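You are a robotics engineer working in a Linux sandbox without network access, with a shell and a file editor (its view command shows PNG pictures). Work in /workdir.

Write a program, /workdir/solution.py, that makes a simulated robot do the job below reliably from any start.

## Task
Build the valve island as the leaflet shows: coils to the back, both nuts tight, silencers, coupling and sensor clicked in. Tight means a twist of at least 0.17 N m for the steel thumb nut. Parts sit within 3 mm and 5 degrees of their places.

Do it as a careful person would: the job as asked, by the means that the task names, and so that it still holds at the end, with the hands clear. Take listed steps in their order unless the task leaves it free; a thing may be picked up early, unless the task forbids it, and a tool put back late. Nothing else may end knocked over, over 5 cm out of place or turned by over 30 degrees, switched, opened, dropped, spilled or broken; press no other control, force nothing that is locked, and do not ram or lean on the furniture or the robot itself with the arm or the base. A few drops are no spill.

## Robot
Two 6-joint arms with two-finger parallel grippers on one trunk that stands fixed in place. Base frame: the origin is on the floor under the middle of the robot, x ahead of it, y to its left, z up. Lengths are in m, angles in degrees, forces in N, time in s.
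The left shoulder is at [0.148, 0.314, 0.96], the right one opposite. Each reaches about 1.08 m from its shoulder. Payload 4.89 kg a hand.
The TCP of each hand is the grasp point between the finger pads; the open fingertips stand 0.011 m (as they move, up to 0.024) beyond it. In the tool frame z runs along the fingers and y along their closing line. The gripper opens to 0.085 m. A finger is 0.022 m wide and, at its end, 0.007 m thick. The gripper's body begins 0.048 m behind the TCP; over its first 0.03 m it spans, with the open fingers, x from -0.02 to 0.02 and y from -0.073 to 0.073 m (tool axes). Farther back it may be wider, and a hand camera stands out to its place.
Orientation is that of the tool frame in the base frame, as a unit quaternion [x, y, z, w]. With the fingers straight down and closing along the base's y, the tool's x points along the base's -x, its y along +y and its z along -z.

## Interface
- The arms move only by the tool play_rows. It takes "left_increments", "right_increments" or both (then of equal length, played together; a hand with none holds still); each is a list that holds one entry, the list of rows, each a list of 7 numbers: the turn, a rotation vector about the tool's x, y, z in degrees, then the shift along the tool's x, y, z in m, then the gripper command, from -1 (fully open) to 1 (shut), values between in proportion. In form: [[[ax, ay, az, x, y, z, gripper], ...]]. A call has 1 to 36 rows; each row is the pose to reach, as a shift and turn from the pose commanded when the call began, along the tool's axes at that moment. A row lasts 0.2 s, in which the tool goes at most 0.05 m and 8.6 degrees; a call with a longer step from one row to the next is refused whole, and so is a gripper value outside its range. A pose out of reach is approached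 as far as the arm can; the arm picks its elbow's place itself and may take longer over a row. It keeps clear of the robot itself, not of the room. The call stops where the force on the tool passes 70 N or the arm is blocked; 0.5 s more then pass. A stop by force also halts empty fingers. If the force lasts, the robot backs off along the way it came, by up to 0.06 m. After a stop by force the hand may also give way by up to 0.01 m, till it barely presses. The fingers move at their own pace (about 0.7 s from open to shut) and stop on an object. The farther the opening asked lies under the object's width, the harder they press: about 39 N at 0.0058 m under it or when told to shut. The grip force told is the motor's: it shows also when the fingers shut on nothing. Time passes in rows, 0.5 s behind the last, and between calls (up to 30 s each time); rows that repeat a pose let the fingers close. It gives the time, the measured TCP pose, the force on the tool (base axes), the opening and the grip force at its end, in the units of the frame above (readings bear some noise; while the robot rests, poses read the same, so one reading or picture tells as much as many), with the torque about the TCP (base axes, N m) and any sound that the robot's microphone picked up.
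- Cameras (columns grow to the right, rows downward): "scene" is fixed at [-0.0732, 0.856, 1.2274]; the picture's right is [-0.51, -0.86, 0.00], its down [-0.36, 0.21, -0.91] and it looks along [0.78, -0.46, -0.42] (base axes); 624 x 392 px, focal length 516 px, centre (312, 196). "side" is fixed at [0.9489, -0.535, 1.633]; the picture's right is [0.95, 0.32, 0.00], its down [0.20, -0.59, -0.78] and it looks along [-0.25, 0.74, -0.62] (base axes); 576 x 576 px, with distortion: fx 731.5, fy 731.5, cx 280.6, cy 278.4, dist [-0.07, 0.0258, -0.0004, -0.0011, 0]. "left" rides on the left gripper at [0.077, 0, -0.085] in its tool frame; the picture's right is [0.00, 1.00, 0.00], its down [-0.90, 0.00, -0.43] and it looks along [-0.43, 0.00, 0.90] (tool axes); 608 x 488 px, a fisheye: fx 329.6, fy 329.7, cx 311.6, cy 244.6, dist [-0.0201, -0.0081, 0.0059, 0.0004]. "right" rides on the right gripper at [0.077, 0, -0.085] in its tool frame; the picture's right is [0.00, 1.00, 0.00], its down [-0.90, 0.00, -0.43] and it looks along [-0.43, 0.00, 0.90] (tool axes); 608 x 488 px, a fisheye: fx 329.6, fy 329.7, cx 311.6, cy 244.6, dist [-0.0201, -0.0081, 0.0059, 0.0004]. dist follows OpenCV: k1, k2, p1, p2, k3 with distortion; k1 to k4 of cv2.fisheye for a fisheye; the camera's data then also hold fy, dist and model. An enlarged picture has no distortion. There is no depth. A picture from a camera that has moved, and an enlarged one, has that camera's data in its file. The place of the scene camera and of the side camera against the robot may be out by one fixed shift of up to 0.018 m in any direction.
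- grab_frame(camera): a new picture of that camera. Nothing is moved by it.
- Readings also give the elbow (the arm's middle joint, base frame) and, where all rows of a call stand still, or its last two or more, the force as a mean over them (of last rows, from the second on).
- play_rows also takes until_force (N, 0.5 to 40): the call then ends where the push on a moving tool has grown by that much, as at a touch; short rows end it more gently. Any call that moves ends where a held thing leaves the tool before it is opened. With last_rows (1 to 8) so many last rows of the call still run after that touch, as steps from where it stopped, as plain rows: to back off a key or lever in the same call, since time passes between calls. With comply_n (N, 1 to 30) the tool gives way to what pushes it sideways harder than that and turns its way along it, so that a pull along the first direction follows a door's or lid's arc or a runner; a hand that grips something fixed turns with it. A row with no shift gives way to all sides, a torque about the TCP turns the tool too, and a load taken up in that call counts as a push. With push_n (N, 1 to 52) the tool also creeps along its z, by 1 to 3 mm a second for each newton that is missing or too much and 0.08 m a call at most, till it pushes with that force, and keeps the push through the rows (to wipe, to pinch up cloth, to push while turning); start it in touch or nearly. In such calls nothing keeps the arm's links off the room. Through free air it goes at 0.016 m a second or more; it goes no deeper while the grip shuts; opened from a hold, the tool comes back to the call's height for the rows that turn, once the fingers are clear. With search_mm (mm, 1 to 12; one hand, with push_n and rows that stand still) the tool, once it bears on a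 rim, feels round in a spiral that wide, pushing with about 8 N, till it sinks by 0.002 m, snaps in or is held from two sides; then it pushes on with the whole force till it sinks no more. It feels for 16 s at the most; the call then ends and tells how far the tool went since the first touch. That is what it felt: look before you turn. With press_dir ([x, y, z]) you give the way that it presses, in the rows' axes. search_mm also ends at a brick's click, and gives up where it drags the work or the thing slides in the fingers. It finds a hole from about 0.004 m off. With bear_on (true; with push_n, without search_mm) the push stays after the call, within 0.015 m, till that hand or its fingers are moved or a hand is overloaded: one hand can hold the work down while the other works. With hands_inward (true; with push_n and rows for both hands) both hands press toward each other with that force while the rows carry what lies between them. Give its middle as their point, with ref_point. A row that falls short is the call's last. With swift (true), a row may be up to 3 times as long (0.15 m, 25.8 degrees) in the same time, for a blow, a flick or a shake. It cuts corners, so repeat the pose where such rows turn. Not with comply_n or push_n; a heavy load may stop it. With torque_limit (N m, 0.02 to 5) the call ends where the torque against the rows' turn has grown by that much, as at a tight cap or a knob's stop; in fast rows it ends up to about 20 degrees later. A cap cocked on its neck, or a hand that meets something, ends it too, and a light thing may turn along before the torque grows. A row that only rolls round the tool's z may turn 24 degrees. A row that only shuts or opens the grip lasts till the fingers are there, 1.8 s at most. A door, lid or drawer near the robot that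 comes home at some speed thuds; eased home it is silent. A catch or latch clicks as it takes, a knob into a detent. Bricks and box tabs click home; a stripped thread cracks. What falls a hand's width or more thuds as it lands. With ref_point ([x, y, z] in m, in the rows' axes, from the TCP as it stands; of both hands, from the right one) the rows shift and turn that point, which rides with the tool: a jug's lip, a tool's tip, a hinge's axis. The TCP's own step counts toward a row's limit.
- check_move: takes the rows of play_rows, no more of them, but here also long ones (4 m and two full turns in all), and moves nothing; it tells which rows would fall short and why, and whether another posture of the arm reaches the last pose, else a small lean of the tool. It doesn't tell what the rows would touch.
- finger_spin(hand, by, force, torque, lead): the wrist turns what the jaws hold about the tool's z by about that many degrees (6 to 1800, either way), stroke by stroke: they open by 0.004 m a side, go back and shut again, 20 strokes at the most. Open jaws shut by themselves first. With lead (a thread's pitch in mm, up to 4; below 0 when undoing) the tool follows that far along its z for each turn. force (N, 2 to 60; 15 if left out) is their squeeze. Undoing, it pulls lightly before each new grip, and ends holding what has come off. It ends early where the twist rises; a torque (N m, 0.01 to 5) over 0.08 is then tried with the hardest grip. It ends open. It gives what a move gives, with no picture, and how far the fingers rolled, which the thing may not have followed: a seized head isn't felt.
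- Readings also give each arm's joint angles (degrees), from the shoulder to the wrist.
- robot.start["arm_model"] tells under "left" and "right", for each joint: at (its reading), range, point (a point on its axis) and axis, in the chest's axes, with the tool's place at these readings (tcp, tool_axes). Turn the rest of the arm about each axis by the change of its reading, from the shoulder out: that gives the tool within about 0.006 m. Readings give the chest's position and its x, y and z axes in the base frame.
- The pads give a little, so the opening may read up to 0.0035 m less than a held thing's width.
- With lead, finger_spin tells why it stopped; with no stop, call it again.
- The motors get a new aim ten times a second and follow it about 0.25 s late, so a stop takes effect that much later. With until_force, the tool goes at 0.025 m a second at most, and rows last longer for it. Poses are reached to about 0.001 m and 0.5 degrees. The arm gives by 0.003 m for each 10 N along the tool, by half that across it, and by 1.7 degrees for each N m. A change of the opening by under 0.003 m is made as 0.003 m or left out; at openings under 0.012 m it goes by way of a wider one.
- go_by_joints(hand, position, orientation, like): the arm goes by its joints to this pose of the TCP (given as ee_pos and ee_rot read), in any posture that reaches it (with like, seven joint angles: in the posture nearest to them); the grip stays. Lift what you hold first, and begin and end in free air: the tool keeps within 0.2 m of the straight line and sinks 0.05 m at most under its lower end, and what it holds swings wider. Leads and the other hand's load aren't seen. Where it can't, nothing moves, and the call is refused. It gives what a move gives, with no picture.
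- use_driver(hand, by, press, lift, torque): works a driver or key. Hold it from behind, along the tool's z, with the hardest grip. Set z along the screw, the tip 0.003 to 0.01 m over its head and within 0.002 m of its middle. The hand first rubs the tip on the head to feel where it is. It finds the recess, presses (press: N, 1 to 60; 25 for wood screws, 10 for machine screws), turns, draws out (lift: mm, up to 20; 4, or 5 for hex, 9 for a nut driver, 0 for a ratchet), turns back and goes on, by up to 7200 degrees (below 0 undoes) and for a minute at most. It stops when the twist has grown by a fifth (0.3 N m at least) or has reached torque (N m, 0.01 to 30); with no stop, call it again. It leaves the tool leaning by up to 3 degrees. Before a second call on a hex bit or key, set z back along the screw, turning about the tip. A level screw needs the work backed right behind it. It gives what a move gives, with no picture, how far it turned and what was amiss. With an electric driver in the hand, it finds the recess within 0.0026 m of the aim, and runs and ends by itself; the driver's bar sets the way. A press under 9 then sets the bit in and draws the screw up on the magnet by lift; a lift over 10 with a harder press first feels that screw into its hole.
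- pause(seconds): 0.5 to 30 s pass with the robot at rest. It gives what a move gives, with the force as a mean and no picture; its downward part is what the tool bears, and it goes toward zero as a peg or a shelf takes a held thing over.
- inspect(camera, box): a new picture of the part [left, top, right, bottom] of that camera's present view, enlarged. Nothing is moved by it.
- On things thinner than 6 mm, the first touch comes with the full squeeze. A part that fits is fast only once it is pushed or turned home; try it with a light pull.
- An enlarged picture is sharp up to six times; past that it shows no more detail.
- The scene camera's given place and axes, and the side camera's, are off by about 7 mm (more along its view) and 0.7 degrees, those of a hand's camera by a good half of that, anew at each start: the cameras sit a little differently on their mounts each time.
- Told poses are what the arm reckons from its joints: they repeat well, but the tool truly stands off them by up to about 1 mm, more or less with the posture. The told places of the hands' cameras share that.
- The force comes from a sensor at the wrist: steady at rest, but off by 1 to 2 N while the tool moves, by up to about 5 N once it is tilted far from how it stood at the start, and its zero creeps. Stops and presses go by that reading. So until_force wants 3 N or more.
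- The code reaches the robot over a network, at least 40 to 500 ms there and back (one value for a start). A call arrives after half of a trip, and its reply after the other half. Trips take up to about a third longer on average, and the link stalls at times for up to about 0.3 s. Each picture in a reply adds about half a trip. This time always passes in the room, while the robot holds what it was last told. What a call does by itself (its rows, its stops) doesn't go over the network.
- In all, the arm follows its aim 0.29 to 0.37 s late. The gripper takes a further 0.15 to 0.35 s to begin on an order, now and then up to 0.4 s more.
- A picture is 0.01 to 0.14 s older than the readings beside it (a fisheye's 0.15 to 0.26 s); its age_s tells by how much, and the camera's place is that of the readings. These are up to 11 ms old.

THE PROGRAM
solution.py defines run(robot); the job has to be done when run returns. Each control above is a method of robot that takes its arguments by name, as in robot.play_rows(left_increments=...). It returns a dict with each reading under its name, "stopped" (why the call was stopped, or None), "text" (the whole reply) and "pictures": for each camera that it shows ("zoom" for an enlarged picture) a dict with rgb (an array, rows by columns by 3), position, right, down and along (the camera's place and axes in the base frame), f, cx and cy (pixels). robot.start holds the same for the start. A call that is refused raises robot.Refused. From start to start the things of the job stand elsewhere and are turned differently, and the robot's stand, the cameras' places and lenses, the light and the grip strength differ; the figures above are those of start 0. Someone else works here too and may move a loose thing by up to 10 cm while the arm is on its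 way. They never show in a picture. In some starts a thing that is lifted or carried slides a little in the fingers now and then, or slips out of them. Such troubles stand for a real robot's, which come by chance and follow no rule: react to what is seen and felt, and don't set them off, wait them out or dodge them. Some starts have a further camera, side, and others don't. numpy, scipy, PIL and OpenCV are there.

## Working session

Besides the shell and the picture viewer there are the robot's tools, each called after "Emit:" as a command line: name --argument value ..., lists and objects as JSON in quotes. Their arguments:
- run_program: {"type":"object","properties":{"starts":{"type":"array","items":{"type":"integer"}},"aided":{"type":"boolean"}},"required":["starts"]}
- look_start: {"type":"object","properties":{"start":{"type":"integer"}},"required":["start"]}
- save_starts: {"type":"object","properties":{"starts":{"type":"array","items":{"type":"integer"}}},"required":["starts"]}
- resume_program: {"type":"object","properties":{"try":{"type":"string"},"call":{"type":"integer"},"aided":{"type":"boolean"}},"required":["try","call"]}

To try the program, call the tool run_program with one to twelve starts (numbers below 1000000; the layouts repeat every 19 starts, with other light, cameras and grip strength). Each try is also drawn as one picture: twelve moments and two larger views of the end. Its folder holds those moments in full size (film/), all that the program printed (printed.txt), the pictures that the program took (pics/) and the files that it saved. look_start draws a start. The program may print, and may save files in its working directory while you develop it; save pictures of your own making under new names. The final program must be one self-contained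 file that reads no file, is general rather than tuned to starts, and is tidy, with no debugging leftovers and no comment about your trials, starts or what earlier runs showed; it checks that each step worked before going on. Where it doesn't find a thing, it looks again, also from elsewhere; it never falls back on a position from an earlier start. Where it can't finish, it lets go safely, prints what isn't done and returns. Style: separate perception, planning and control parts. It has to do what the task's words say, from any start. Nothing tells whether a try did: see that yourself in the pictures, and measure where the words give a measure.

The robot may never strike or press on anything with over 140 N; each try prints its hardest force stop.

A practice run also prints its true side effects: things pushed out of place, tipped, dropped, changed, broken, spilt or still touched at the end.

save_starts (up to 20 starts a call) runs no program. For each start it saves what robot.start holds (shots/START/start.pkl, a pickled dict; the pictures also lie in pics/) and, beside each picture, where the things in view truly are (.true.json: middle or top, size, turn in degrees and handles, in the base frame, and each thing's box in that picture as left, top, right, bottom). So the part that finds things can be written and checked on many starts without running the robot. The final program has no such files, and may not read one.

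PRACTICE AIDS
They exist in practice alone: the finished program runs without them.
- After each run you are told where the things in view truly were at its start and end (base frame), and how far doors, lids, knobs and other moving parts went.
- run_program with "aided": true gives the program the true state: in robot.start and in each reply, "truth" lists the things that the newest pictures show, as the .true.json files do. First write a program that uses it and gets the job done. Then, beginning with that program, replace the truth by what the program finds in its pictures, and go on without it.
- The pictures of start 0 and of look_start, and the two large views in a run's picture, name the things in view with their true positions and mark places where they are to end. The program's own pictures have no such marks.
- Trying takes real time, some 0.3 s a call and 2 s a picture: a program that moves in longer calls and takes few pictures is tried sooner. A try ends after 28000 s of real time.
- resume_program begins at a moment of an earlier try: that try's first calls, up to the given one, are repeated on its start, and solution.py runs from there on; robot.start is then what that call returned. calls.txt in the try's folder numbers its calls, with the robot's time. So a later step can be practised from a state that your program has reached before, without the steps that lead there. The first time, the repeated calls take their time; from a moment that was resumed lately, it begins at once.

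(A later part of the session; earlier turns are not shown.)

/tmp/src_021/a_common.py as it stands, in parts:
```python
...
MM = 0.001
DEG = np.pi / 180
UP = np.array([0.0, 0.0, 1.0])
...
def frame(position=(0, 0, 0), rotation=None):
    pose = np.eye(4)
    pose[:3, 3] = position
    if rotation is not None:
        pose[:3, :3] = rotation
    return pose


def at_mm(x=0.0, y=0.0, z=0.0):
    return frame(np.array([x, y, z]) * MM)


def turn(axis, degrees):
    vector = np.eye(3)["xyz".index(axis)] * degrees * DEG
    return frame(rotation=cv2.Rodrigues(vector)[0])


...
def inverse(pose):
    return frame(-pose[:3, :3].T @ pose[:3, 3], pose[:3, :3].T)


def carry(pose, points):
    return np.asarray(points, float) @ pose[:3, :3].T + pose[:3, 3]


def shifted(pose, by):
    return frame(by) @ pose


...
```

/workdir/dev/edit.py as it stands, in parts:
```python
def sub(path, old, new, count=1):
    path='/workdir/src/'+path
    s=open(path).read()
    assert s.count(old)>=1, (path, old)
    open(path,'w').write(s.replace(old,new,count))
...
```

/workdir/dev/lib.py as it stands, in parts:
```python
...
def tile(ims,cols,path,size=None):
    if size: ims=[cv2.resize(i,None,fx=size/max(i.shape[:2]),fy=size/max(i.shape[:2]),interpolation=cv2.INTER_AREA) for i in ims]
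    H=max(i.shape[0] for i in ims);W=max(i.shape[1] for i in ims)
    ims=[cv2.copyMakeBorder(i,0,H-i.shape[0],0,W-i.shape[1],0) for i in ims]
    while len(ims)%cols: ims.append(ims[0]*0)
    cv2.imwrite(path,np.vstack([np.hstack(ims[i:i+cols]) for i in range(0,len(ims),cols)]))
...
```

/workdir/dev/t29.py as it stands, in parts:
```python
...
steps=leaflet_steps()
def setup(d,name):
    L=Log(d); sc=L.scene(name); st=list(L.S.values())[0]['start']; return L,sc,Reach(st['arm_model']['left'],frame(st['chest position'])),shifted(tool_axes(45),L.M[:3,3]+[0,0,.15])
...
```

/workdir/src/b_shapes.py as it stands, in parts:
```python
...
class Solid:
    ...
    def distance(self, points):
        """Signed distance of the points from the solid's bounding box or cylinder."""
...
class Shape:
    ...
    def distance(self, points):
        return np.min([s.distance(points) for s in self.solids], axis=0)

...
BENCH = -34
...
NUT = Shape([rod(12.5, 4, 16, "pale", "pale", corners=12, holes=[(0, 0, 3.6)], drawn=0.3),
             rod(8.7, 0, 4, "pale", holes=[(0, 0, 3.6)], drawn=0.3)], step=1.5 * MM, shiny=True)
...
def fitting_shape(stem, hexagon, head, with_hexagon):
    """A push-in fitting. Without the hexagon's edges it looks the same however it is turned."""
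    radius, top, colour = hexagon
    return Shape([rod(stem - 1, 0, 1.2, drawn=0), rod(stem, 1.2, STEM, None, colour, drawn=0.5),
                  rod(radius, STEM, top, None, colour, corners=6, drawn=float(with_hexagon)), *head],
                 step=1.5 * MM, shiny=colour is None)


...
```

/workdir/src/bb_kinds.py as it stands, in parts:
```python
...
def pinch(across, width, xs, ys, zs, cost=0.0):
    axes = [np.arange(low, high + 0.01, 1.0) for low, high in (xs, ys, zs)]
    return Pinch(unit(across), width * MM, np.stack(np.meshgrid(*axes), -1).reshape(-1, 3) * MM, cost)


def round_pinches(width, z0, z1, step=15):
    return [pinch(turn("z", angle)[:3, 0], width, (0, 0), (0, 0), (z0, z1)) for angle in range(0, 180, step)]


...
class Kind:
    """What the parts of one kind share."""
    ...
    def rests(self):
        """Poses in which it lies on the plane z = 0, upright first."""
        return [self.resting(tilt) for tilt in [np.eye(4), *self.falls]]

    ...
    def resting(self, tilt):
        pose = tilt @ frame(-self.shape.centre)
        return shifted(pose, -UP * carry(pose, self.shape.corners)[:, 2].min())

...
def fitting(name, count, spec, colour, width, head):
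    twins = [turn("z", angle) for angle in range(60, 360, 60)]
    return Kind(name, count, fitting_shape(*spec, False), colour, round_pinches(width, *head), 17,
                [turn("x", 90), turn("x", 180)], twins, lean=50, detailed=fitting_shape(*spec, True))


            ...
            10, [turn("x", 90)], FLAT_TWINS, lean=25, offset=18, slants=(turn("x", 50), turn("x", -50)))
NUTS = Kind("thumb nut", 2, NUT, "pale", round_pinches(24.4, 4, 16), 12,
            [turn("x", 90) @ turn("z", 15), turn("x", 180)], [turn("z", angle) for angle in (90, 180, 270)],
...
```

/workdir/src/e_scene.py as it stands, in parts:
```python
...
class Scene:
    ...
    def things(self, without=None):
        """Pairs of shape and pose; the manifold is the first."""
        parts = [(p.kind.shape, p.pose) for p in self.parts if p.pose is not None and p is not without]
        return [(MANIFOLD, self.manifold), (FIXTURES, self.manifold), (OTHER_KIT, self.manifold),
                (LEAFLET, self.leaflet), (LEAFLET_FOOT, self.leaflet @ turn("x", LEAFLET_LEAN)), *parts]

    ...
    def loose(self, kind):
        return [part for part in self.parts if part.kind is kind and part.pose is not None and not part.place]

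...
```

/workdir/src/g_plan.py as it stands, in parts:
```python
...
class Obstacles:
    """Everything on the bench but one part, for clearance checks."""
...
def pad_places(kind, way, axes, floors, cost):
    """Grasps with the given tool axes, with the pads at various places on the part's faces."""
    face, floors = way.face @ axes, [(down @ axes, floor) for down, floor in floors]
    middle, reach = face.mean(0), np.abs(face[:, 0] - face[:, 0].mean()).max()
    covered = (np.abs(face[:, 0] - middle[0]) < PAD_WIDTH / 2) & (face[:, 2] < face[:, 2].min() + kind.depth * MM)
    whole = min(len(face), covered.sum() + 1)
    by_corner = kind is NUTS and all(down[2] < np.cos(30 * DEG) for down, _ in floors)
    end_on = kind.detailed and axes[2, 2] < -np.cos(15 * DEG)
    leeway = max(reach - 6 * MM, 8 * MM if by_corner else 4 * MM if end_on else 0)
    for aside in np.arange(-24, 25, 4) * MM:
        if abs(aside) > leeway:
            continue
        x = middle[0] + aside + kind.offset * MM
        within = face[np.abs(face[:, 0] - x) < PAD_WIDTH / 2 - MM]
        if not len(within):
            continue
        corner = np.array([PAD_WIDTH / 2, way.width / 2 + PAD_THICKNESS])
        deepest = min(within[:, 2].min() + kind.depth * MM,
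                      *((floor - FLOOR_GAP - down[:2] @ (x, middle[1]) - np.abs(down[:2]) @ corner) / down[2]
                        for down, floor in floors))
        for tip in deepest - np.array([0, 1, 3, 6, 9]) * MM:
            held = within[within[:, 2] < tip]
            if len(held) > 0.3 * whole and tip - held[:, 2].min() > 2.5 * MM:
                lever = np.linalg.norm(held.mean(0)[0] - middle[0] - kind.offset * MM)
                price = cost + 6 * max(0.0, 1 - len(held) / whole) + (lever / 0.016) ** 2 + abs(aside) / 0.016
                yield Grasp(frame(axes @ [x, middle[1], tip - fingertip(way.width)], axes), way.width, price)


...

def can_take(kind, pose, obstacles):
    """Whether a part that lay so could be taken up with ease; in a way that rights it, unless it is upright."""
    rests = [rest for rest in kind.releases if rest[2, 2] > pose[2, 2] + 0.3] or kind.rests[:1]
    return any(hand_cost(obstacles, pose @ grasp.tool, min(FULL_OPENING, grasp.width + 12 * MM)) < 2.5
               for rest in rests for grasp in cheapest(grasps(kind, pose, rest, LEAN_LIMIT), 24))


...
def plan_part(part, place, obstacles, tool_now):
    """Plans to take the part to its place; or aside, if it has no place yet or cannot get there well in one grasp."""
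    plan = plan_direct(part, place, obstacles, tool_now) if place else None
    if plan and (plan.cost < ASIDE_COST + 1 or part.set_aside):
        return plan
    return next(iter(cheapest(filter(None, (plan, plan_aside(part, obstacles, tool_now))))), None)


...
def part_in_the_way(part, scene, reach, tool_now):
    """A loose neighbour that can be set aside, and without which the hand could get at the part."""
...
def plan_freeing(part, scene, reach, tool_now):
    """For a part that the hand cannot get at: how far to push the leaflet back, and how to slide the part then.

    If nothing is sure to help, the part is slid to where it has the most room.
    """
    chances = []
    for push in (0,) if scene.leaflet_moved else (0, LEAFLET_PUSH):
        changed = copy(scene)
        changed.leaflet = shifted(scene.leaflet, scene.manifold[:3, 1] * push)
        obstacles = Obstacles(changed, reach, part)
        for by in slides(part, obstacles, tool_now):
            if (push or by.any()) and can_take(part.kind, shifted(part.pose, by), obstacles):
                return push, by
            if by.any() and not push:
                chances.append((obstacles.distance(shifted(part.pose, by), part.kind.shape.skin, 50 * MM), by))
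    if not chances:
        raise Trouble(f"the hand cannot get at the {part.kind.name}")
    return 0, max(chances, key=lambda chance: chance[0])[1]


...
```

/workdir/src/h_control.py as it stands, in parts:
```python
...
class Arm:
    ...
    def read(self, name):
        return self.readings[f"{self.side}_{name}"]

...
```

Emit:
run_program --starts '[7600,7602,7603,7605,7607,7612,7615,7618]'

```text
start 7600: the program ran to its end; ended at 2113 s after 770 calls; force stops 0; side effects: none; picture: runs/022_start7600/film.png
truly, at the start (base frame, m): valve gasket middle [0.491, 0.506, 0.722], turned -45.0 degrees; blue valve middle [0.843, 0.302, 0.74], turned 175.0 degrees; valve gasket middle [0.569, 0.454, 0.735], turned -49.0 degrees; red valve middle [0.436, 0.638, 0.74], turned -144.0 degrees; valve gasket middle [0.587, 0.402, 0.736], turned -40.0 degrees; yellow valve middle [0.763, 0.242, 0.74], turned 104.0 degrees; valve gasket middle [0.646, 0.351, 0.724], turned -46.0 degrees; green valve middle [0.524, 0.658, 0.74], turned 12.0 degrees; hold down bar middle [0.724, 0.627, 0.725], turned -41.0 degrees; steel thumb nut middle [0.722, 0.291, 0.728], turned 180.0 degrees; steel thumb nut middle [0.832, 0.184, 0.728], turned -105.0 degrees; exhaust silencer middle [0.643, 0.276, 0.741], turned 118.0 degrees; exhaust silencer middle [0.679, 0.312, 0.741], turned 111.0 degrees; supply coupling middle [0.638, 0.439, 0.739], turned 138.0 degrees; pressure sensor middle [0.613, 0.799, 0.742], turned -134.0 degrees; clamp arm middle [0.308, 0.725, 0.727], turned -45.0 degrees
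truly, at the end (base frame, m): valve gasket middle [0.637, 0.556, 0.756], turned -45.0 degrees; blue valve middle [0.643, 0.562, 0.778], turned -45.0 degrees; valve gasket middle [0.7, 0.491, 0.756], turned -45.0 degrees; red valve middle [0.675, 0.53, 0.778], turned -45.0 degrees; valve gasket middle [0.668, 0.524, 0.756], turned -45.0 degrees; yellow valve middle [0.706, 0.498, 0.778], turned -45.0 degrees; valve gasket middle [0.732, 0.46, 0.756], turned -45.0 degrees; green valve middle [0.739, 0.466, 0.778], turned -45.0 degrees; hold down bar middle [0.684, 0.507, 0.797], turned 135.0 degrees; steel thumb nut middle [0.608, 0.584, 0.813], turned -154.0 degrees; steel thumb nut middle [0.589, 0.57, 0.762], turned -18.0 degrees; exhaust silencer middle [0.77, 0.391, 0.763], turned 75.0 degrees; exhaust silencer middle [0.801, 0.422, 0.763], turned 74.0 degrees; supply coupling middle [0.568, 0.593, 0.761], turned 81.0 degrees; pressure sensor middle [0.599, 0.624, 0.764], turned -44.0 degrees; leaflet middle [0.834, 0.676, 0.863], turned -45.0 degrees
gasket 3: hook
blue valve: hook
left nut: hook
right nut: the thumb nut is not where it was seen
right nut: the thumb nut is not where it was seen
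right nut: no loose thumb nut was found
right nut: no loose thumb nut was found
right nut: no loose thumb nut was found
right nut: no loose thumb nut was found
right nut: no loose thumb nut was found
Stopped: the right nut could not be built in.
Not done: right nut, tightening the nuts

start 7602: the program ran to its end; ended at 1048 s after 377 calls; force stops 0; side effects: none; picture: runs/022_start7602/film.png
truly, at the start (base frame, m): valve gasket middle [0.511, 0.508, 0.724], turned -57.0 degrees; blue valve middle [0.783, 0.267, 0.74], turned 140.0 degrees; valve gasket middle [0.545, 0.437, 0.736], turned -38.0 degrees; red valve middle [0.378, 0.595, 0.74], turned -128.0 degrees; valve gasket middle [0.594, 0.411, 0.736], turned -51.0 degrees; yellow valve middle [0.687, 0.311, 0.74], turned 156.0 degrees; valve gasket middle [0.618, 0.332, 0.724], turned -63.0 degrees; green valve middle [0.444, 0.638, 0.74], turned 167.0 degrees; hold down bar middle [0.731, 0.59, 0.725], turned -40.0 degrees; steel thumb nut middle [0.777, 0.189, 0.728], turned 62.0 degrees; steel thumb nut middle [1.013, 0.51, 0.728], turned 4.0 degrees; exhaust silencer middle [0.908, 0.274, 0.741], turned -20.0 degrees; exhaust silencer middle [0.706, 0.386, 0.741], turned 142.0 degrees; supply coupling middle [0.436, 0.786, 0.739], turned 123.0 degrees; pressure sensor middle [0.546, 0.804, 0.742], turned -137.0 degrees; yellow air fitting middle [0.292, 0.815, 0.743], turned -45.0 degrees
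truly, at the end (base frame, m): valve gasket middle [0.732, 0.46, 0.756], turned 135.0 degrees; blue valve middle [0.643, 0.562, 0.778], turned -45.0 degrees; valve gasket middle [0.637, 0.555, 0.756], turned -45.0 degrees; red valve middle [0.675, 0.531, 0.778], turned -45.0 degrees; valve gasket middle [0.669, 0.524, 0.756], turned -45.0 degrees; yellow valve middle [0.707, 0.499, 0.778], turned -45.0 degrees; valve gasket middle [0.701, 0.492, 0.756], turned -45.0 degrees; green valve middle [0.739, 0.467, 0.778], turned -45.0 degrees; hold down bar middle [0.442, 0.747, 0.725], turned 45.0 degrees; steel thumb nut middle [0.777, 0.189, 0.728], turned 62.0 degrees; steel thumb nut middle [1.013, 0.51, 0.728], turned 4.0 degrees; exhaust silencer middle [0.77, 0.391, 0.763], turned 16.0 degrees; exhaust silencer middle [0.801, 0.422, 0.763], turned 136.0 degrees; supply coupling middle [0.436, 0.786, 0.739], turned 123.0 degrees; pressure sensor middle [0.612, 0.606, 0.765], turned -142.0 degrees; leaflet middle [0.827, 0.681, 0.863], turned -44.0 degrees
gasket 2: hook
sensor: hook
sensor: the hand cannot get at the sensor
sensor: the hand cannot get at the sensor
sensor: the hand cannot get at the sensor
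sensor: the hand cannot get at the sensor
sensor: the hand cannot get at the sensor
Stopped: the sensor could not be built in.
Not done: sensor, coupling, hold-down bar, left nut, right nut, tightening the nuts

start 7603: the program ran to its end; ended at 1517 s after 481 calls; force stops 0; side effects: none; picture: runs/022_start7603/film.png
truly, at the start (base frame, m): valve gasket middle [0.494, 0.533, 0.722], turned -51.0 degrees; blue valve middle [0.874, 0.302, 0.74], turned 121.0 degrees; valve gasket middle [0.529, 0.464, 0.725], turned -48.0 degrees; red valve middle [0.477, 0.627, 0.74], turned -114.0 degrees; valve gasket middle [0.586, 0.431, 0.725], turned -44.0 degrees; yellow valve middle [0.717, 0.292, 0.74], turned 84.0 degrees; valve gasket middle [0.626, 0.368, 0.736], turned -45.0 degrees; green valve middle [0.553, 0.346, 0.74], turned 56.0 degrees; hold down bar middle [0.762, 0.585, 0.725], turned -45.0 degrees; steel thumb nut middle [0.693, 0.389, 0.728], turned -98.0 degrees; steel thumb nut middle [0.623, 0.291, 0.728], turned 76.0 degrees; exhaust silencer middle [0.775, 0.239, 0.741], turned 108.0 degrees; exhaust silencer middle [0.846, 0.203, 0.741], turned 127.0 degrees; supply coupling middle [0.401, 0.527, 0.739], turned -103.0 degrees; pressure sensor middle [0.822, 0.466, 0.742], turned 14.0 degrees; clamp arm middle [0.308, 0.725, 0.727], turned -45.0 degrees
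truly, at the end (base frame, m): valve gasket middle [0.669, 0.524, 0.756], turned -45.0 degrees; blue valve middle [0.643, 0.562, 0.778], turned -45.0 degrees; valve gasket middle [0.637, 0.555, 0.756], turned -45.0 degrees; red valve middle [0.675, 0.53, 0.778], turned -45.0 degrees; valve gasket middle [0.732, 0.46, 0.756], turned -45.0 degrees; yellow valve middle [0.707, 0.498, 0.778], turned -45.0 degrees; valve gasket middle [0.701, 0.492, 0.756], turned -45.0 degrees; green valve middle [0.739, 0.466, 0.778], turned -46.0 degrees; hold down bar middle [0.684, 0.508, 0.797], turned -45.0 degrees; steel thumb nut middle [0.608, 0.584, 0.81], turned -122.0 degrees; steel thumb nut middle [0.761, 0.431, 0.81], turned -76.0 degrees; exhaust silencer middle [0.801, 0.422, 0.763], turned 76.0 degrees; exhaust silencer middle [0.77, 0.391, 0.763], turned 76.0 degrees; supply coupling middle [0.568, 0.593, 0.761], turned -169.0 degrees; pressure sensor middle [0.599, 0.624, 0.764], turned 72.0 degrees; leaflet middle [0.802, 0.704, 0.863], turned -43.0 degrees
back silencer: hook
sensor: hook
left nut: hook
left nut: hook

start 7605: the program ran to its end; ended at 2297 s after 685 calls; force stops 0; side effects: none; picture: runs/022_start7605/film.png
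truly, at the start (base frame, m): valve gasket middle [0.453, 0.441, 0.724], turned -48.0 degrees; blue valve middle [0.717, 0.143, 0.74], turned 112.0 degrees; valve gasket middle [0.482, 0.371, 0.736], turned -45.0 degrees; red valve middle [0.346, 0.565, 0.74], turned -50.0 degrees; valve gasket middle [0.521, 0.333, 0.736], turned -39.0 degrees; yellow valve middle [0.628, 0.323, 0.74], turned 44.0 degrees; valve gasket middle [0.576, 0.28, 0.724], turned -40.0 degrees; green valve middle [0.391, 0.474, 0.74], turned -82.0 degrees; hold down bar middle [0.707, 0.485, 0.725], turned 142.0 degrees; steel thumb nut middle [0.873, 0.46, 0.728], turned 65.0 degrees; steel thumb nut middle [0.741, 0.243, 0.728], turned -112.0 degrees; exhaust silencer middle [0.759, 0.341, 0.741], turned 85.0 degrees; exhaust silencer middle [0.832, 0.191, 0.741], turned 172.0 degrees; supply coupling middle [0.447, 0.548, 0.739], turned 146.0 degrees; pressure sensor middle [0.516, 0.598, 0.742], turned 32.0 degrees; leaflet middle [0.717, 0.656, 0.863], turned -44.0 degrees
truly, at the end (base frame, m): valve gasket middle [0.629, 0.421, 0.756], turned -45.0 degrees; blue valve middle [0.572, 0.491, 0.778], turned -45.0 degrees; valve gasket middle [0.598, 0.453, 0.756], turned -45.0 degrees; red valve middle [0.604, 0.459, 0.778], turned -45.0 degrees; valve gasket middle [0.566, 0.485, 0.756], turned -45.0 degrees; yellow valve middle [0.636, 0.427, 0.778], turned -45.0 degrees; valve gasket middle [0.661, 0.39, 0.756], turned -45.0 degrees; green valve middle [0.668, 0.396, 0.778], turned -45.0 degrees; hold down bar middle [0.613, 0.437, 0.797], turned -45.0 degrees; steel thumb nut middle [0.69, 0.361, 0.81], turned 168.0 degrees; steel thumb nut middle [0.537, 0.513, 0.809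], turned 159.0 degrees; exhaust silencer middle [0.699, 0.32, 0.763], turned 70.0 degrees; exhaust silencer middle [0.73, 0.352, 0.763], turned 136.0 degrees; supply coupling middle [0.497, 0.523, 0.761], turned 142.0 degrees; pressure sensor middle [0.528, 0.554, 0.764], turned 15.0 degrees; leaflet middle [0.717, 0.656, 0.863], turned -44.0 degrees
making room: hook
red valve: stopped in row 10 (left hand): the held thing left the tool; the commanded pose is now the measured one
front silencer: hook
sensor: hook
coupling: the fingers did not close on the coupling as planned
coupling: the fingers did not close on the coupling as planned
right nut: stopped in row 5 (left hand): the held thing left the tool; the commanded pose is now the measured one
right nut: hook

start 7607: the program ran to its end; ended at 1870 s after 572 calls; force stops 0; side effects: none; picture: runs/022_start7607/film.png
truly, at the start (base frame, m): valve gasket middle [0.44, 0.443, 0.724], turned -37.0 degrees; blue valve middle [0.953, 0.379, 0.74], turned 105.0 degrees; valve gasket middle [0.489, 0.379, 0.736], turned -40.0 degrees; red valve middle [0.414, 0.509, 0.74], turned 91.0 degrees; valve gasket middle [0.519, 0.334, 0.736], turned -45.0 degrees; yellow valve middle [0.743, 0.198, 0.74], turned 143.0 degrees; valve gasket middle [0.608, 0.292, 0.722], turned -44.0 degrees; green valve middle [0.398, 0.622, 0.74], turned 145.0 degrees; hold down bar middle [0.697, 0.482, 0.725], turned -47.0 degrees; steel thumb nut middle [0.83, 0.22, 0.728], turned 55.0 degrees; steel thumb nut middle [0.635, 0.239, 0.728], turned 141.0 degrees; exhaust silencer middle [0.606, 0.514, 0.749], turned -167.0 degrees; exhaust silencer middle [0.633, 0.177, 0.741], turned -10.0 degrees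; supply coupling middle [0.521, 0.589, 0.739], turned 143.0 degrees; pressure sensor middle [0.55, 0.411, 0.742], turned -138.0 degrees; clamp arm middle [0.237, 0.654, 0.727], turned -45.0 degrees
truly, at the end (base frame, m): valve gasket middle [0.661, 0.389, 0.756], turned 135.0 degrees; blue valve middle [0.572, 0.491, 0.778], turned -45.0 degrees; valve gasket middle [0.566, 0.485, 0.756], turned -45.0 degrees; red valve middle [0.605, 0.459, 0.778], turned -45.0 degrees; valve gasket middle [0.598, 0.453, 0.756], turned -45.0 degrees; yellow valve middle [0.636, 0.427, 0.778], turned -45.0 degrees; valve gasket middle [0.63, 0.421, 0.756], turned -45.0 degrees; green valve middle [0.668, 0.396, 0.778], turned -45.0 degrees; hold down bar middle [0.613, 0.437, 0.797], turned -45.0 degrees; steel thumb nut middle [0.537, 0.513, 0.809], turned -71.0 degrees; steel thumb nut middle [0.69, 0.361, 0.81], turned -81.0 degrees; exhaust silencer middle [0.699, 0.32, 0.763], turned 136.0 degrees; exhaust silencer middle [0.73, 0.351, 0.763], turned 83.0 degrees; supply coupling middle [0.497, 0.523, 0.761], turned 71.0 degrees; pressure sensor middle [0.528, 0.554, 0.764], turned -106.0 degrees; leaflet middle [0.734, 0.63, 0.863], turned -43.0 degrees
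gasket 3: hook
back silencer: hook
coupling: hook
coupling: the fingers did not close on the coupling as planned
left nut: hook

start 7612: the program ran to its end; ended at 1678 s after 551 calls; force stops 0; side effects: none; picture: runs/022_start7612/film.png
truly, at the start (base frame, m): valve gasket middle [0.5, 0.451, 0.732], turned -35.0 degrees; blue valve middle [0.753, 0.31, 0.74], turned -145.0 degrees; valve gasket middle [0.553, 0.441, 0.736], turned -45.0 degrees; red valve middle [0.418, 0.594, 0.74], turned -68.0 degrees; valve gasket middle [0.576, 0.379, 0.733], turned -36.0 degrees; yellow valve middle [0.699, 0.247, 0.74], turned 22.0 degrees; valve gasket middle [0.665, 0.35, 0.722], turned -57.0 degrees; green valve middle [0.494, 0.659, 0.74], turned 45.0 degrees; hold down bar middle [0.698, 0.611, 0.725], turned -49.0 degrees; steel thumb nut middle [0.867, 0.384, 0.728], turned 117.0 degrees; steel thumb nut middle [0.829, 0.239, 0.728], turned 82.0 degrees; exhaust silencer middle [0.931, 0.293, 0.741], turned 146.0 degrees; exhaust silencer middle [0.825, 0.336, 0.741], turned 120.0 degrees; supply coupling middle [0.382, 0.715, 0.739], turned -21.0 degrees; pressure sensor middle [0.414, 0.764, 0.742], turned 177.0 degrees; clamp arm middle [0.308, 0.725, 0.727], turned -45.0 degrees
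truly, at the end (base frame, m): valve gasket middle [0.669, 0.524, 0.756], turned -45.0 degrees; blue valve middle [0.643, 0.562, 0.778], turned -45.0 degrees; valve gasket middle [0.732, 0.46, 0.756], turned 135.0 degrees; red valve middle [0.675, 0.53, 0.778], turned -45.0 degrees; valve gasket middle [0.637, 0.556, 0.756], turned -45.0 degrees; yellow valve middle [0.707, 0.498, 0.778], turned -45.0 degrees; valve gasket middle [0.7, 0.492, 0.756], turned -45.0 degrees; green valve middle [0.739, 0.466, 0.778], turned -46.0 degrees; hold down bar middle [0.684, 0.508, 0.797], turned -45.0 degrees; steel thumb nut middle [0.761, 0.431, 0.81], turned 29.0 degrees; steel thumb nut middle [0.608, 0.584, 0.81], turned 38.0 degrees; exhaust silencer middle [0.801, 0.422, 0.763], turned 135.0 degrees; exhaust silencer middle [0.77, 0.391, 0.763], turned 15.0 degrees; supply coupling middle [0.568, 0.593, 0.761], turned 137.0 degrees; pressure sensor middle [0.599, 0.624, 0.764], turned -165.0 degrees; leaflet middle [0.826, 0.683, 0.863], turned -42.0 degrees
gasket 2: hook
yellow valve: hook
back silencer: hook
coupling: hook

start 7615: the program ran to its end; ended at 875 s after 295 calls; force stops 0; side effects: none; picture: runs/022_start7615/film.png
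truly, at the start (base frame, m): valve gasket middle [0.488, 0.469, 0.731], turned -53.0 degrees; blue valve middle [0.608, 0.302, 0.74], turned -137.0 degrees; valve gasket middle [0.553, 0.441, 0.736], turned -45.0 degrees; red valve middle [0.369, 0.661, 0.74], turned -146.0 degrees; valve gasket middle [0.583, 0.398, 0.736], turned -44.0 degrees; yellow valve middle [0.721, 0.247, 0.74], turned -102.0 degrees; valve gasket middle [0.626, 0.368, 0.736], turned -45.0 degrees; green valve middle [0.461, 0.612, 0.74], turned -101.0 degrees; hold down bar middle [0.723, 0.593, 0.725], turned 125.0 degrees; steel thumb nut middle [0.839, 0.242, 0.728], turned 97.0 degrees; steel thumb nut middle [0.801, 0.322, 0.728], turned 172.0 degrees; exhaust silencer middle [0.695, 0.392, 0.741], turned -52.0 degrees; exhaust silencer middle [0.723, 0.327, 0.741], turned 13.0 degrees; supply coupling middle [0.451, 0.503, 0.739], turned -33.0 degrees; pressure sensor middle [0.564, 0.848, 0.742], turned -99.0 degrees
truly, at the end (base frame, m): valve gasket middle [0.732, 0.46, 0.756], turned 135.0 degrees; blue valve middle [0.644, 0.562, 0.778], turned -45.0 degrees; valve gasket middle [0.669, 0.524, 0.756], turned -45.0 degrees; red valve middle [0.675, 0.53, 0.778], turned -45.0 degrees; valve gasket middle [0.636, 0.556, 0.756], turned -45.0 degrees; yellow valve middle [0.707, 0.498, 0.778], turned -45.0 degrees; valve gasket middle [0.7, 0.492, 0.756], turned -45.0 degrees; green valve middle [0.739, 0.466, 0.778], turned -45.0 degrees; hold down bar middle [0.475, 0.79, 0.749], turned -145.0 degrees; steel thumb nut middle [0.839, 0.242, 0.728], turned 97.0 degrees; steel thumb nut middle [0.801, 0.322, 0.728], turned 172.0 degrees; exhaust silencer middle [0.886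, 0.494, 0.728], turned -139.0 degrees; exhaust silencer middle [0.801, 0.23, 0.728], turned -59.0 degrees; supply coupling middle [0.509, 0.564, 0.73], turned -37.0 degrees; pressure sensor middle [0.565, 0.849, 0.742], turned -99.0 degrees; leaflet middle [0.849, 0.656, 0.863], turned -48.0 degrees
making room: hook
blue valve: hook
back silencer: hook
back silencer: hook
back silencer: the hand cannot get at the silencer
back silencer: the hand cannot get at the silencer
back silencer: the hand cannot get at the silencer
back silencer: the hand cannot get at the silencer
back silencer: the hand cannot get at the silencer
Stopped: the back silencer could not be built in.
Not done: back silencer, front silencer, sensor, coupling, hold-down bar, left nut, right nut, tightening the nuts

start 7618: the program ran to its end; ended at 1843 s after 542 calls; force stops 0; side effects: none; picture: runs/022_start7618/film.png
truly, at the start (base frame, m): valve gasket middle [0.525, 0.489, 0.736], turned -48.0 degrees; blue valve middle [0.77, 0.181, 0.74], turned 52.0 degrees; valve gasket middle [0.572, 0.456, 0.734], turned -50.0 degrees; red valve middle [0.479, 0.574, 0.74], turned 169.0 degrees; valve gasket middle [0.571, 0.392, 0.734], turned -52.0 degrees; yellow valve middle [0.752, 0.292, 0.74], turned 136.0 degrees; valve gasket middle [0.621, 0.364, 0.736], turned -48.0 degrees; green valve middle [0.425, 0.71, 0.74], turned -79.0 degrees; hold down bar middle [0.748, 0.582, 0.725], turned -34.0 degrees; steel thumb nut middle [0.845, 0.379, 0.728], turned 157.0 degrees; steel thumb nut middle [0.701, 0.367, 0.728], turned 110.0 degrees; exhaust silencer middle [0.87, 0.48, 0.741], turned -172.0 degrees; exhaust silencer middle [0.828, 0.271, 0.741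], turned -165.0 degrees; supply coupling middle [0.626, 0.451, 0.739], turned 130.0 degrees; pressure sensor middle [0.335, 0.593, 0.742], turned 14.0 degrees; clamp arm middle [0.308, 0.725, 0.727], turned -45.0 degrees
truly, at the end (base frame, m): valve gasket middle [0.668, 0.524, 0.756], turned -45.0 degrees; blue valve middle [0.643, 0.562, 0.778], turned -46.0 degrees; valve gasket middle [0.7, 0.492, 0.756], turned -45.0 degrees; red valve middle [0.675, 0.53, 0.778], turned -45.0 degrees; valve gasket middle [0.733, 0.46, 0.756], turned -45.0 degrees; yellow valve middle [0.707, 0.498, 0.778], turned -45.0 degrees; valve gasket middle [0.637, 0.556, 0.756], turned -45.0 degrees; green valve middle [0.739, 0.467, 0.778], turned -45.0 degrees; hold down bar middle [0.684, 0.507, 0.797], turned -45.0 degrees; steel thumb nut middle [0.608, 0.584, 0.809], turned 47.0 degrees; steel thumb nut middle [0.761, 0.431, 0.81], turned 152.0 degrees; exhaust silencer middle [0.801, 0.422, 0.763], turned 135.0 degrees; exhaust silencer middle [0.77, 0.391, 0.763], turned 133.0 degrees; supply coupling middle [0.568, 0.593, 0.761], turned 130.0 degrees; pressure sensor middle [0.599, 0.624, 0.764], turned 15.0 degrees; leaflet middle [0.844, 0.667, 0.863], turned -45.0 degrees
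front silencer: hook
front silencer: the hand cannot get at the silencer
front silencer: the hand cannot get at the silencer
sensor: hook
right nut: the thumb nut is not where it was seen
right nut: hook
```

```bash
cd /workdir && for s in 7600 7602 7615; do echo "--- $s"; grep -v "^   #\|^   still\|^shut\|^in hand\|^placed\|^down\|^lock\|^top\|^pressed" runs/022_start$s/dbg.txt | awk '/DROPPED/{n++} {a[NR]=$0; if(/DROPPED/) last=NR} END{for(i=last-2;i<=NR&&i<last+14;i++) print a[i]}' | cut -c1-170; done; ls runs/022_start7602/film | tail -3
```

```text
--- 7600
plan cost 0.5 w24 lean 0 [ 0.    0.   27.86] True
carry [50, 50, 50, 50, 50, 50, 50, 50, 50, 50, 50, 50, 50, 50, 50, 73, 113, 113]
DROPPED thumb nut [-108.    0.   79.] yaw 90.0 tilt 0.0
TROUBLE hook 
search thumb nut True 0.37 [-213.9  172.2  -26.6] yaw -63.5 tilt 85.1
close thumb nut 0.24 s0.24 c0.97 [654.8 772.3 733.6] yaw -114.8 tilt 91.0 moved [ 1.21 -7.61  7.63] 
search thumb nut False 0.32 [-210.3  157.3  -36. ] yaw 3.4 tilt 0.0
search thumb nut True 0.55 [-209.4  165.5  -19.3] yaw 0.4 tilt 172.6
close thumb nut 0.95 s0.95 c1.00 [721.  290.1 717.9] yaw -30.8 tilt 0.0 moved [ 0.32  0.96 -0.7 ] 
plan cost 0.5 w24 lean 0 [ 0.    0.   27.86] True
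carry [50, 50, 50, 50, 50, 50, 50, 50, 50, 50, 73, 113, 113]
== right nut  call 456 t 1194 cpu 296 rss 323
close thumb nut 0.25 s0.25 c0.94 [649.4 771.5 735.9] yaw -44.9 tilt 171.5 moved [-2.62 -0.52  2.76] 
TROUBLE the thumb nut is not where it was seen 
search thumb nut True 0.45 [-182.2  152.2  -27.5] yaw -179.6 tilt 80.0
close thumb nut 0.58 s0.58 c0.93 [662.  741.9 729. ] yaw 138.2 tilt 75.1 moved [ 0.13 -1.42  4.07] 
--- 7602
plan cost 0.4 w21 lean 0 [ 0.    0.   48.03] True
carry [50, 50, 50, 50, 50, 50, 50]
DROPPED sensor [-142.5   22.    16. ] yaw 30.0 tilt 0.0
TROUBLE hook 
search sensor True 0.56 [-142.5   20.7   10.4] yaw -93.6 tilt 93.1
close sensor 0.86 s0.86 c0.98 [597.7 623.1 764.7] yaw -140.9 tilt 90.8 moved [0.49 0.13 1.28] 
fallen sensor [-142.2   21.2   11.7] yaw -96.2 tilt 90.8 False
close sensor 0.87 s0.87 c0.98 [597.5 623.2 764.4] yaw -141.3 tilt 90.2 moved [-0.12  0.05 -0.33] 
TROUBLE the hand cannot get at the sensor 
close sensor 0.88 s0.88 c0.98 [597.5 623.1 764.3] yaw -141.0 tilt 90.6 moved [-0.04 -0.09 -0.09] 
fallen sensor [-142.3   21.    11.3] yaw -96.3 tilt 90.6 False
close sensor 0.88 s0.88 c0.98 [597.4 623.2 764.3] yaw -141.1 tilt 90.5 moved [-0.06  0.14  0.04] 
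TROUBLE the hand cannot get at the sensor 
close sensor 0.88 s0.88 c0.98 [597.6 623.1 764.4] yaw -141.5 tilt 90.1 moved [ 0.21 -0.17  0.05] 
fallen sensor [-142.2   21.1   11.4] yaw -96.8 tilt 90.1 False
close sensor 0.87 s0.87 c0.99 [597.6 623.2 764.1] yaw -141.4 tilt 90.3 moved [-0.05  0.11 -0.31] 
--- 7615
plan cost 0.5 w16 lean 0 [ 0.   0.  46.2] True
carry [50, 50, 50, 50, 50, 50, 50]
DROPPED silencer [202.  -37.6  16. ] yaw -0.6 tilt 0.0
TROUBLE hook 
search silencer True 0.69 [ 272.7 -135.3  -22.9] yaw -2.2 tilt 95.0
close silencer 0.88 s0.88 c0.89 [872.1 510.8 727.8] yaw 41.3 tilt 90.0 moved [0.07 0.5  1.11] 
TROUBLE the hand cannot get at the silencer 
close silencer 0.88 s0.88 c0.91 [872.3 511.  727.5] yaw 41.4 tilt 89.6 moved [ 0.16  0.18 -0.39] 
TROUBLE the hand cannot get at the silencer 
close silencer 0.89 s0.89 c0.91 [872.5 510.9 727.4] yaw 41.5 tilt 89.2 moved [ 0.18 -0.05 -0.09] 
TROUBLE the hand cannot get at the silencer 
close silencer 0.87 s0.87 c0.91 [872.2 510.9 727.8] yaw 41.4 tilt 89.7 moved [-0.23 -0.06  0.39] 
TROUBLE the hand cannot get at the silencer 
close silencer 0.88 s0.88 c0.92 [872.3 510.9 727.4] yaw 41.6 tilt 89.3 moved [ 0.09  0.07 -0.32] 
TROUBLE the hand cannot get at the silencer 
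09_668s.png
10_857s.png
11_1048s.png
```

```bash
cd /workdir && python3 - <<'EOF'
exec(open('/workdir/dev/lib.py').read())
ims=[]
for s in (7602,7615):
    fs=sorted(glob.glob(f'runs/022_start{s}/k*_close.jpg'))[-3:]
    ims+=[cv2.imread(f) for f in fs]
tile(ims,3,'/tmp/v.png',420)
EOF
```

```text
(no output)
```

View /tmp/v.png

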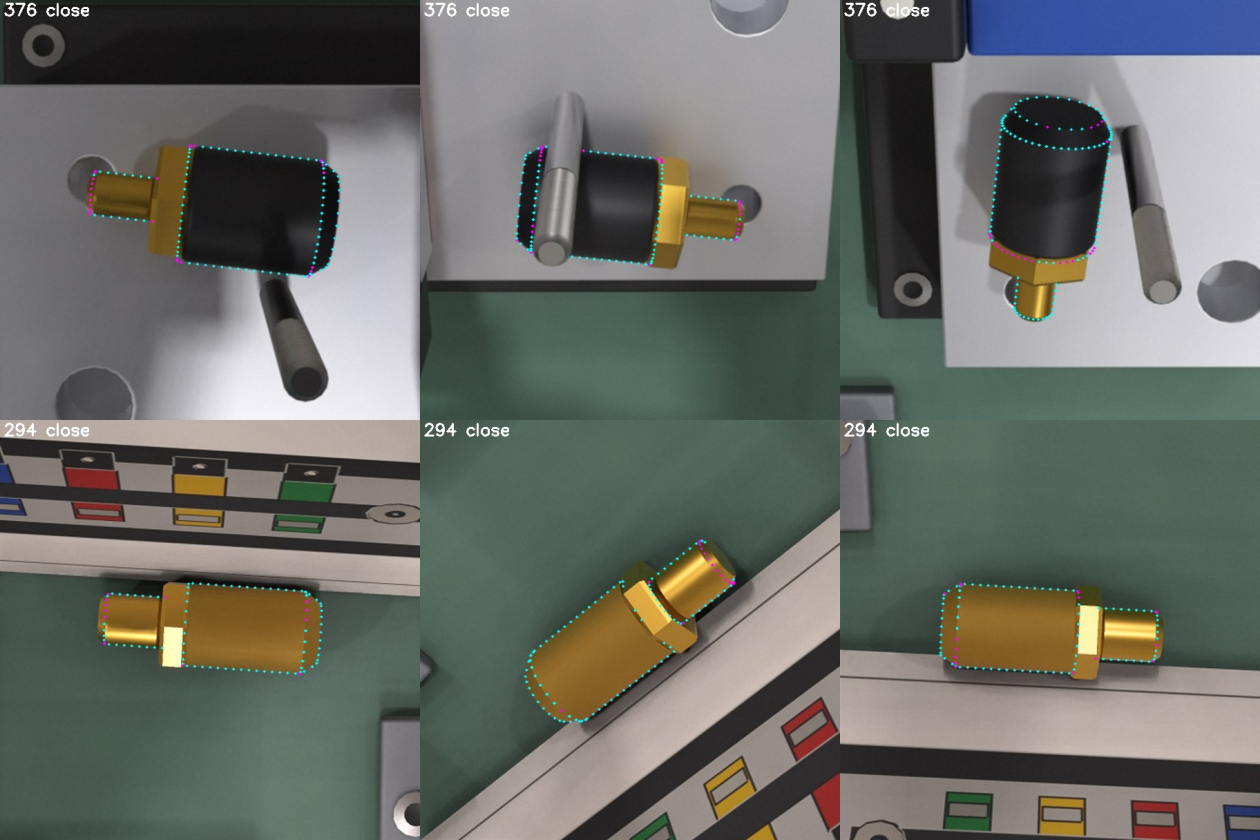

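```bash
cd /workdir && grep -h "freeing\|leaflet\|in the way\|DROPPED\|^==" runs/022_start7615/dbg.txt | cut -c1-120; echo; grep -v "^   #\|^   still\|^shut\|^in hand\|^placed\|^down\|^lock\|^top\|^pressed" runs/022_start7618/dbg.txt | awk '/DROPPED silencer/{f=1} f&&n++<16' | cut -c1-150; grep -h "DROPPED\|fallen" runs/022_start76{00,03,05,07,12,18}/dbg.txt | cut -c1-90
```

```text
== gasket 1  call 35 t 70 cpu 57 rss 290
== gasket 2  call 55 t 140 cpu 66 rss 290
== gasket 3  call 75 t 180 cpu 70 rss 290
== gasket 4  call 95 t 217 cpu 73 rss 290
DROPPED hold-down bar [-380.    80.    16.9] yaw -90.0 tilt 0.0
== blue valve  call 134 t 319 cpu 118 rss 290
DROPPED blue valve [-67.5   0.   30.4] yaw -0.0 tilt 0.0
== red valve  call 164 t 451 cpu 146 rss 290
== yellow valve  call 185 t 499 cpu 153 rss 290
== green valve  call 205 t 543 cpu 158 rss 290
== back silencer  call 225 t 587 cpu 164 rss 290
DROPPED silencer [142.5  22.   16. ] yaw -30.0 tilt 0.0
DROPPED silencer [202.  -37.6  16. ] yaw -0.6 tilt 0.0

DROPPED silencer [142.5 -22.   16. ] yaw 30.0 tilt 0.0
TROUBLE hook 
search silencer False 0.22 [121.5 -19.5   3. ] yaw 0.2 tilt 0.0
search silencer True 0.74 [140.7 -23.6   8.3] yaw 101.6 tilt 92.5
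close silencer 0.90 s0.90 c0.94 [767.2 391.3 761.7] yaw -124.8 tilt 89.0 moved [ 0.41 -0.05 -0.62] 
fallen silencer [141.  -23.3   7.6] yaw -79.7 tilt 89.0 False
close silencer 0.90 s0.90 c0.95 [767.1 391.2 761.4] yaw -123.0 tilt 88.9 moved [-0.09 -0.05 -0.28] 
TROUBLE the hand cannot get at the silencer 
close silencer 0.83 s0.83 c0.95 [767.2 391.4 761.2] yaw -100.2 tilt 88.4 moved [ 0.14  0.2  -0.14] 
fallen silencer [140.9 -23.2   7.2] yaw -55.2 tilt 88.4 False
close silencer 0.86 s0.86 c0.95 [767.2 391.  762.2] yaw -151.1 tilt 90.4 moved [-0.01 -0.42  0.96] 
TROUBLE the hand cannot get at the silencer 
close silencer 0.83 s0.83 c0.93 [767.5 391.1 763.7] yaw 128.2 tilt 92.0 moved [0.26 0.06 1.52] 
fallen silencer [141.4 -23.2   9.7] yaw 173.3 tilt 92.0 False
close silencer 0.88 s0.88 c0.93 [766.6 391.1 763.4] yaw 173.0 tilt 92.0 moved [-0.85  0.03 -0.35] 
plan cost 18.9 w16 lean 31 [ 5.93 22.13 14.77] False
DROPPED gasket [22.5  0.  31.8] yaw 0.0 tilt 0.0
fallen gasket [  5.7 -21.4  -0.8] yaw 169.2 tilt 1.6 False
DROPPED blue valve [138.5 -41.2  19.5] yaw -94.9 tilt 5.8
fallen blue valve [174.5 -48.6 -10.1] yaw -109.1 tilt 34.0 False
DROPPED thumb nut [-108.    0.   79.] yaw 90.0 tilt 0.0
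DROPPED silencer [ 244.3 -113.2   16. ] yaw 2.0 tilt 0.0
DROPPED sensor [-142.5   22.    16. ] yaw 30.0 tilt 0.0
fallen sensor [-142.9   21.8  -10.6] yaw 25.6 tilt 0.2 True
DROPPED thumb nut [-108.   -31.7   79. ] yaw 81.7 tilt 0.0
DROPPED thumb nut [-108.   -0.   79.] yaw -0.0 tilt 0.0
fallen thumb nut [-108.   -0.   54.] yaw -0.6 tilt 0.0 True
DROPPED hold-down bar [-87.1  69.5  27. ] yaw 29.8 tilt 2.1
DROPPED silencer [164.7  -0.   23. ] yaw -27.6 tilt 0.0
DROPPED sensor [-300.  -102.    26.5] yaw -180.0 tilt 90.0
DROPPED thumb nut [214.8  34.2  32. ] yaw -85.0 tilt 180.0
DROPPED gasket [22.5  0.  30. ] yaw 0.0 tilt 0.0
fallen gasket [23.1 -0.2  0.8] yaw 0.0 tilt 1.7 True
DROPPED silencer [142.5  22.   16. ] yaw 90.0 tilt 0.0
fallen silencer [142.9  21.8 -10.6] yaw -22.8 tilt 0.1 True
DROPPED coupling [-142.5  -22.    16.1] yaw -90.0 tilt 0.0
DROPPED thumb nut [-108.   -46.8   59. ] yaw 81.4 tilt 0.0
DROPPED gasket [-22.4 -87.1  16.1] yaw 0.2 tilt 0.1
DROPPED yellow valve [ 45.1 -21.9  30.5] yaw 8.7 tilt 0.7
DROPPED silencer [142.5  22.   16. ] yaw -30.0 tilt 0.0
fallen silencer [153.5  17.1   9.1] yaw -112.5 tilt 89.5 False
DROPPED coupling [-142.5  -22.    16. ] yaw -30.0 tilt 0.0
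DROPPED silencer [142.5 -22.   16. ] yaw 30.0 tilt 0.0
fallen silencer [141.  -23.3   7.6] yaw -79.7 tilt 89.0 False
fallen silencer [140.9 -23.2   7.2] yaw -55.2 tilt 88.4 False
fallen silencer [141.4 -23.2   9.7] yaw 173.3 tilt 92.0 False
DROPPED sensor [-142.5   22.    16. ] yaw 30.0 tilt 0.0
DROPPED thumb nut [108.   0.  79.] yaw 0.0 tilt 0.0
fallen thumb nut [108.2   0.2  53.8] yaw -0.2 tilt 0.1 True
```

```bash
cd /workdir && cat > dev/t39.py <<'EOF'
"""coverage of planning for fallen parts: t39.py class seed n"""
exec(open('/workdir/dev/t29.py').read().split('if __name__')[0])
def dbg(*a): pass
cls,seed,n=sys.argv[1],int(sys.argv[2]),int(sys.argv[3]); only=sys.argv[4:] 
runs=['runs/020_start3810','runs/020_start3808','runs/019_start3805','runs/019_start3807','runs/020_start3800']
res={}
for i in range(n):
    rng=np.random.default_rng(seed*1000+i)
    place=steps[rng.choice([1,3,5,6,8,9,10,11,13,14] if cls!='top' else [8,9,10,11,13,14])]
    L,sc,reach,now=setup(runs[rng.integers(len(runs))],place.name); kind=place.kind
    if not sc.loose(kind) or (only and str(i) not in only): continue
    part=sc.loose(kind)[0]; known=sc.things(part)
    for _ in range(20000):
        rest=kind.rests[rng.choice(len(kind.rests),p=None)] if not kind.detailed else kind.rests[1]
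        if cls=='top': x,y,z=np.sign(place.pose[0,3])*rng.uniform(85,158),rng.uniform(-36,36),0
        else: x,y,z=rng.uniform(-330,330),rng.uniform(-190,220),BENCH
        pose=L.M@at_mm(x,y,z)@turn('z',rng.uniform(0,360))@rest
        pts=carry(shifted(pose,UP*.0025),kind.shape.skin); 
        d=min(s.distance(carry(inverse(p),pts)).min() for s,p in known)
        if cls=='top':
            if d>0.0002 and min(s.distance(carry(inverse(p),carry(pose,kind.shape.centre)[None])).min() for s,p in known)>.004: break
        elif 0.0002<d<0.002 and (inverse(sc.leaflet)@pose)[1,3]<0 and min(s.distance(carry(inverse(p),carry(pose,kind.shape.centre)[None])).min() for s,p in known)>.002: break
    part.pose=pose; t=time.time(); ob=Obstacles(sc,reach,part)
    plan=plan_part(part,place,ob,now); how='plan' if plan else None
    if not plan:
        if part_in_the_way(part,sc,reach,now): how='neighbour'
        else:
            try:
                push,by=plan_freeing(part,sc,reach,now); sc.leaflet=shifted(sc.leaflet,L.M[:3,1]*push); part.pose=shifted(pose,by)
                how=('push' if push else 'slide')+('' if plan_part(part,place,Obstacles(sc,reach,part),now) else '?')
            except Trouble: how='FAIL'
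    res.setdefault(how,[]).append(i)
    if how not in('plan','neighbour') or only: print(i,kind.name,how,f'({x:.0f},{y:.0f})',f'axis {(inverse(L.M)@pose)[:3,2]}',f't{time.time()-t:.0f}',f'cost {plan.cost:.1f} w{plan.grasp.width*1000:.0f}' if plan else '',flush=True)
print(cls,{k:len(v) for k,v in res.items()})
EOF
(timeout 550 python3 dev/t39.py top 1 40 > /tmp/a.txt 2>&1 & timeout 550 python3 dev/t39.py side 2 70 > /tmp/b.txt 2>&1; wait); cat /tmp/a.txt /tmp/b.txt | cut -c1-110
```

```text
1 thumb nut FAIL (99,26) axis [ 0. -0. -1.] t17 
6 coupling FAIL (-129,-15) axis [ 1.   -0.08  0.  ] t7 
9 thumb nut FAIL (-96,31) axis [0. 0. 1.] t39 
10 thumb nut FAIL (-97,34) axis [-0. -0. -1.] t16 
12 thumb nut FAIL (-102,26) axis [0. 0. 1.] t48 
13 silencer FAIL (91,12) axis [0.32 0.95 0.  ] t7 
16 coupling FAIL (-117,-11) axis [-0.48  0.88  0.  ] t7 
19 sensor FAIL (-92,0) axis [-0.06  1.    0.  ] t8 
25 thumb nut FAIL (-97,-17) axis [0.99 0.12 0.  ] t9 
top {'plan': 29, 'FAIL': 9}
4 coupling push (8,142) axis [-0.99 -0.11  0.  ] t17 
8 sensor slide (35,97) axis [ 1.   -0.01  0.  ] t27 
10 coupling FAIL (220,144) axis [-0.36  0.93  0.  ] t7 
13 silencer slide (39,79) axis [-0.52 -0.85  0.  ] t13 
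23 silencer FAIL (297,128) axis [-0.91 -0.42  0.  ] t14 
58 silencer slide (241,134) axis [ 0.58 -0.81  0.  ] t12 
side {'plan': 63, 'push': 1, 'slide': 3, 'FAIL': 2, 'neighbour': 1}
```

```bash
cd /workdir && cat > /tmp/e4.py <<'EOF'
exec(open('dev/edit.py').read())
sub('bb_kinds.py','''def round_pinches(width, z0, z1, step=15):
    return [pinch(turn("z", angle)[:3, 0], width, (0, 0), (0, 0), (z0, z1)) for angle in range(0, 180, step)]
''','''def round_pinches(shape, width, z0, z1):
    """The ways to hold a round part: across its head or, in a tight spot, end to end."""
    length = np.ptp(shape.corners[:, 2]) / MM
    return [*(pinch(turn("z", angle)[:3, 0], width, (0, 0), (0, 0), (z0, z1)) for angle in range(0, 180, 15)),
            pinch(UP, length, (-5, 5), (-5, 5), (length / 2, length / 2), 3)]
''')
sub('bb_kinds.py','''    twins = [turn("z", angle) for angle in range(60, 360, 60)]
    return Kind(name, count, fitting_shape(*spec, False), colour, round_pinches(width, *head), 17,''','''    shape, twins = fitting_shape(*spec, False), [turn("z", angle) for angle in range(60, 360, 60)]
    return Kind(name, count, shape, colour, round_pinches(shape, width, *head), 17,''')
sub('bb_kinds.py','round_pinches(24.4, 4, 16)','round_pinches(NUT, 24.4, 4, 16)')
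sub('g_plan.py','''    end_on = kind.detailed and axes[2, 2] < -np.cos(15 * DEG)
    leeway = max(reach - 6 * MM, 8 * MM if by_corner else 4 * MM if end_on else 0)
''','''    leeway = max(reach - 6 * MM, 8 * MM if by_corner else 4 * MM if kind.shape.is_round else 0)
''')
sub('g_plan.py','''def can_take(kind, pose, obstacles):
    """Whether a part that lay so could be taken up with ease; in a way that rights it, unless it is upright."""
    rests = [rest for rest in kind.releases if rest[2, 2] > pose[2, 2] + 0.3] or kind.rests[:1]
''','''def can_take(kind, pose, obstacles, righting=True):
    """Whether a part that lay so could be taken up with ease: in a way that rights it, or else just as it lies."""
    rests = [rest for rest in kind.releases if rest[2, 2] > pose[2, 2] + 0.3] or kind.rests[:1]
    rests += [] if righting else [kind.resting(frame(rotation=pose[:3, :3]))]
''')
sub('g_plan.py','''can_take(part.kind, shifted(part.pose, by), obstacles):''','''can_take(part.kind, shifted(part.pose, by), obstacles, righting=False):''')
EOF
python3 /tmp/e4.py; (timeout 550 python3 dev/t39.py top 1 40 1 6 9 10 12 13 16 19 25 > /tmp/a.txt 2>&1 & timeout 550 python3 dev/t39.py side 2 70 4 8 10 13 23 58 > /tmp/b.txt 2>&1; wait); cat /tmp/a.txt /tmp/b.txt | cut -c1-110
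```

```text
1 thumb nut FAIL (99,26) axis [ 0. -0. -1.] t19 
6 coupling plan (-129,-15) axis [ 1.   -0.08  0.  ] t9 cost 9.5 w38
9 thumb nut plan (-96,31) axis [0. 0. 1.] t83 cost 15.7 w24
10 thumb nut plan (-97,34) axis [-0. -0. -1.] t21 cost 16.4 w24
12 thumb nut FAIL (-102,26) axis [0. 0. 1.] t76 
13 silencer FAIL (91,12) axis [0.32 0.95 0.  ] t8 
16 coupling FAIL (-117,-11) axis [-0.48  0.88  0.  ] t9 
19 sensor plan (-92,0) axis [-0.06  1.    0.  ] t11 cost 10.9 w44
25 thumb nut FAIL (-97,-17) axis [0.99 0.12 0.  ] t14 
top {'FAIL': 5, 'plan': 4}
4 coupling plan (8,142) axis [-0.99 -0.11  0.  ] t12 cost 11.4 w38
8 sensor plan (35,97) axis [ 1.   -0.01  0.  ] t13 cost 10.1 w44
10 coupling push (220,144) axis [-0.36  0.93  0.  ] t22 
13 silencer slide (39,79) axis [-0.52 -0.85  0.  ] t26 
23 silencer FAIL (297,128) axis [-0.91 -0.42  0.  ] t19 
58 silencer slide (241,134) axis [ 0.58 -0.81  0.  ] t22 
side {'plan': 2, 'push': 1, 'slide': 2, 'FAIL': 1}
```

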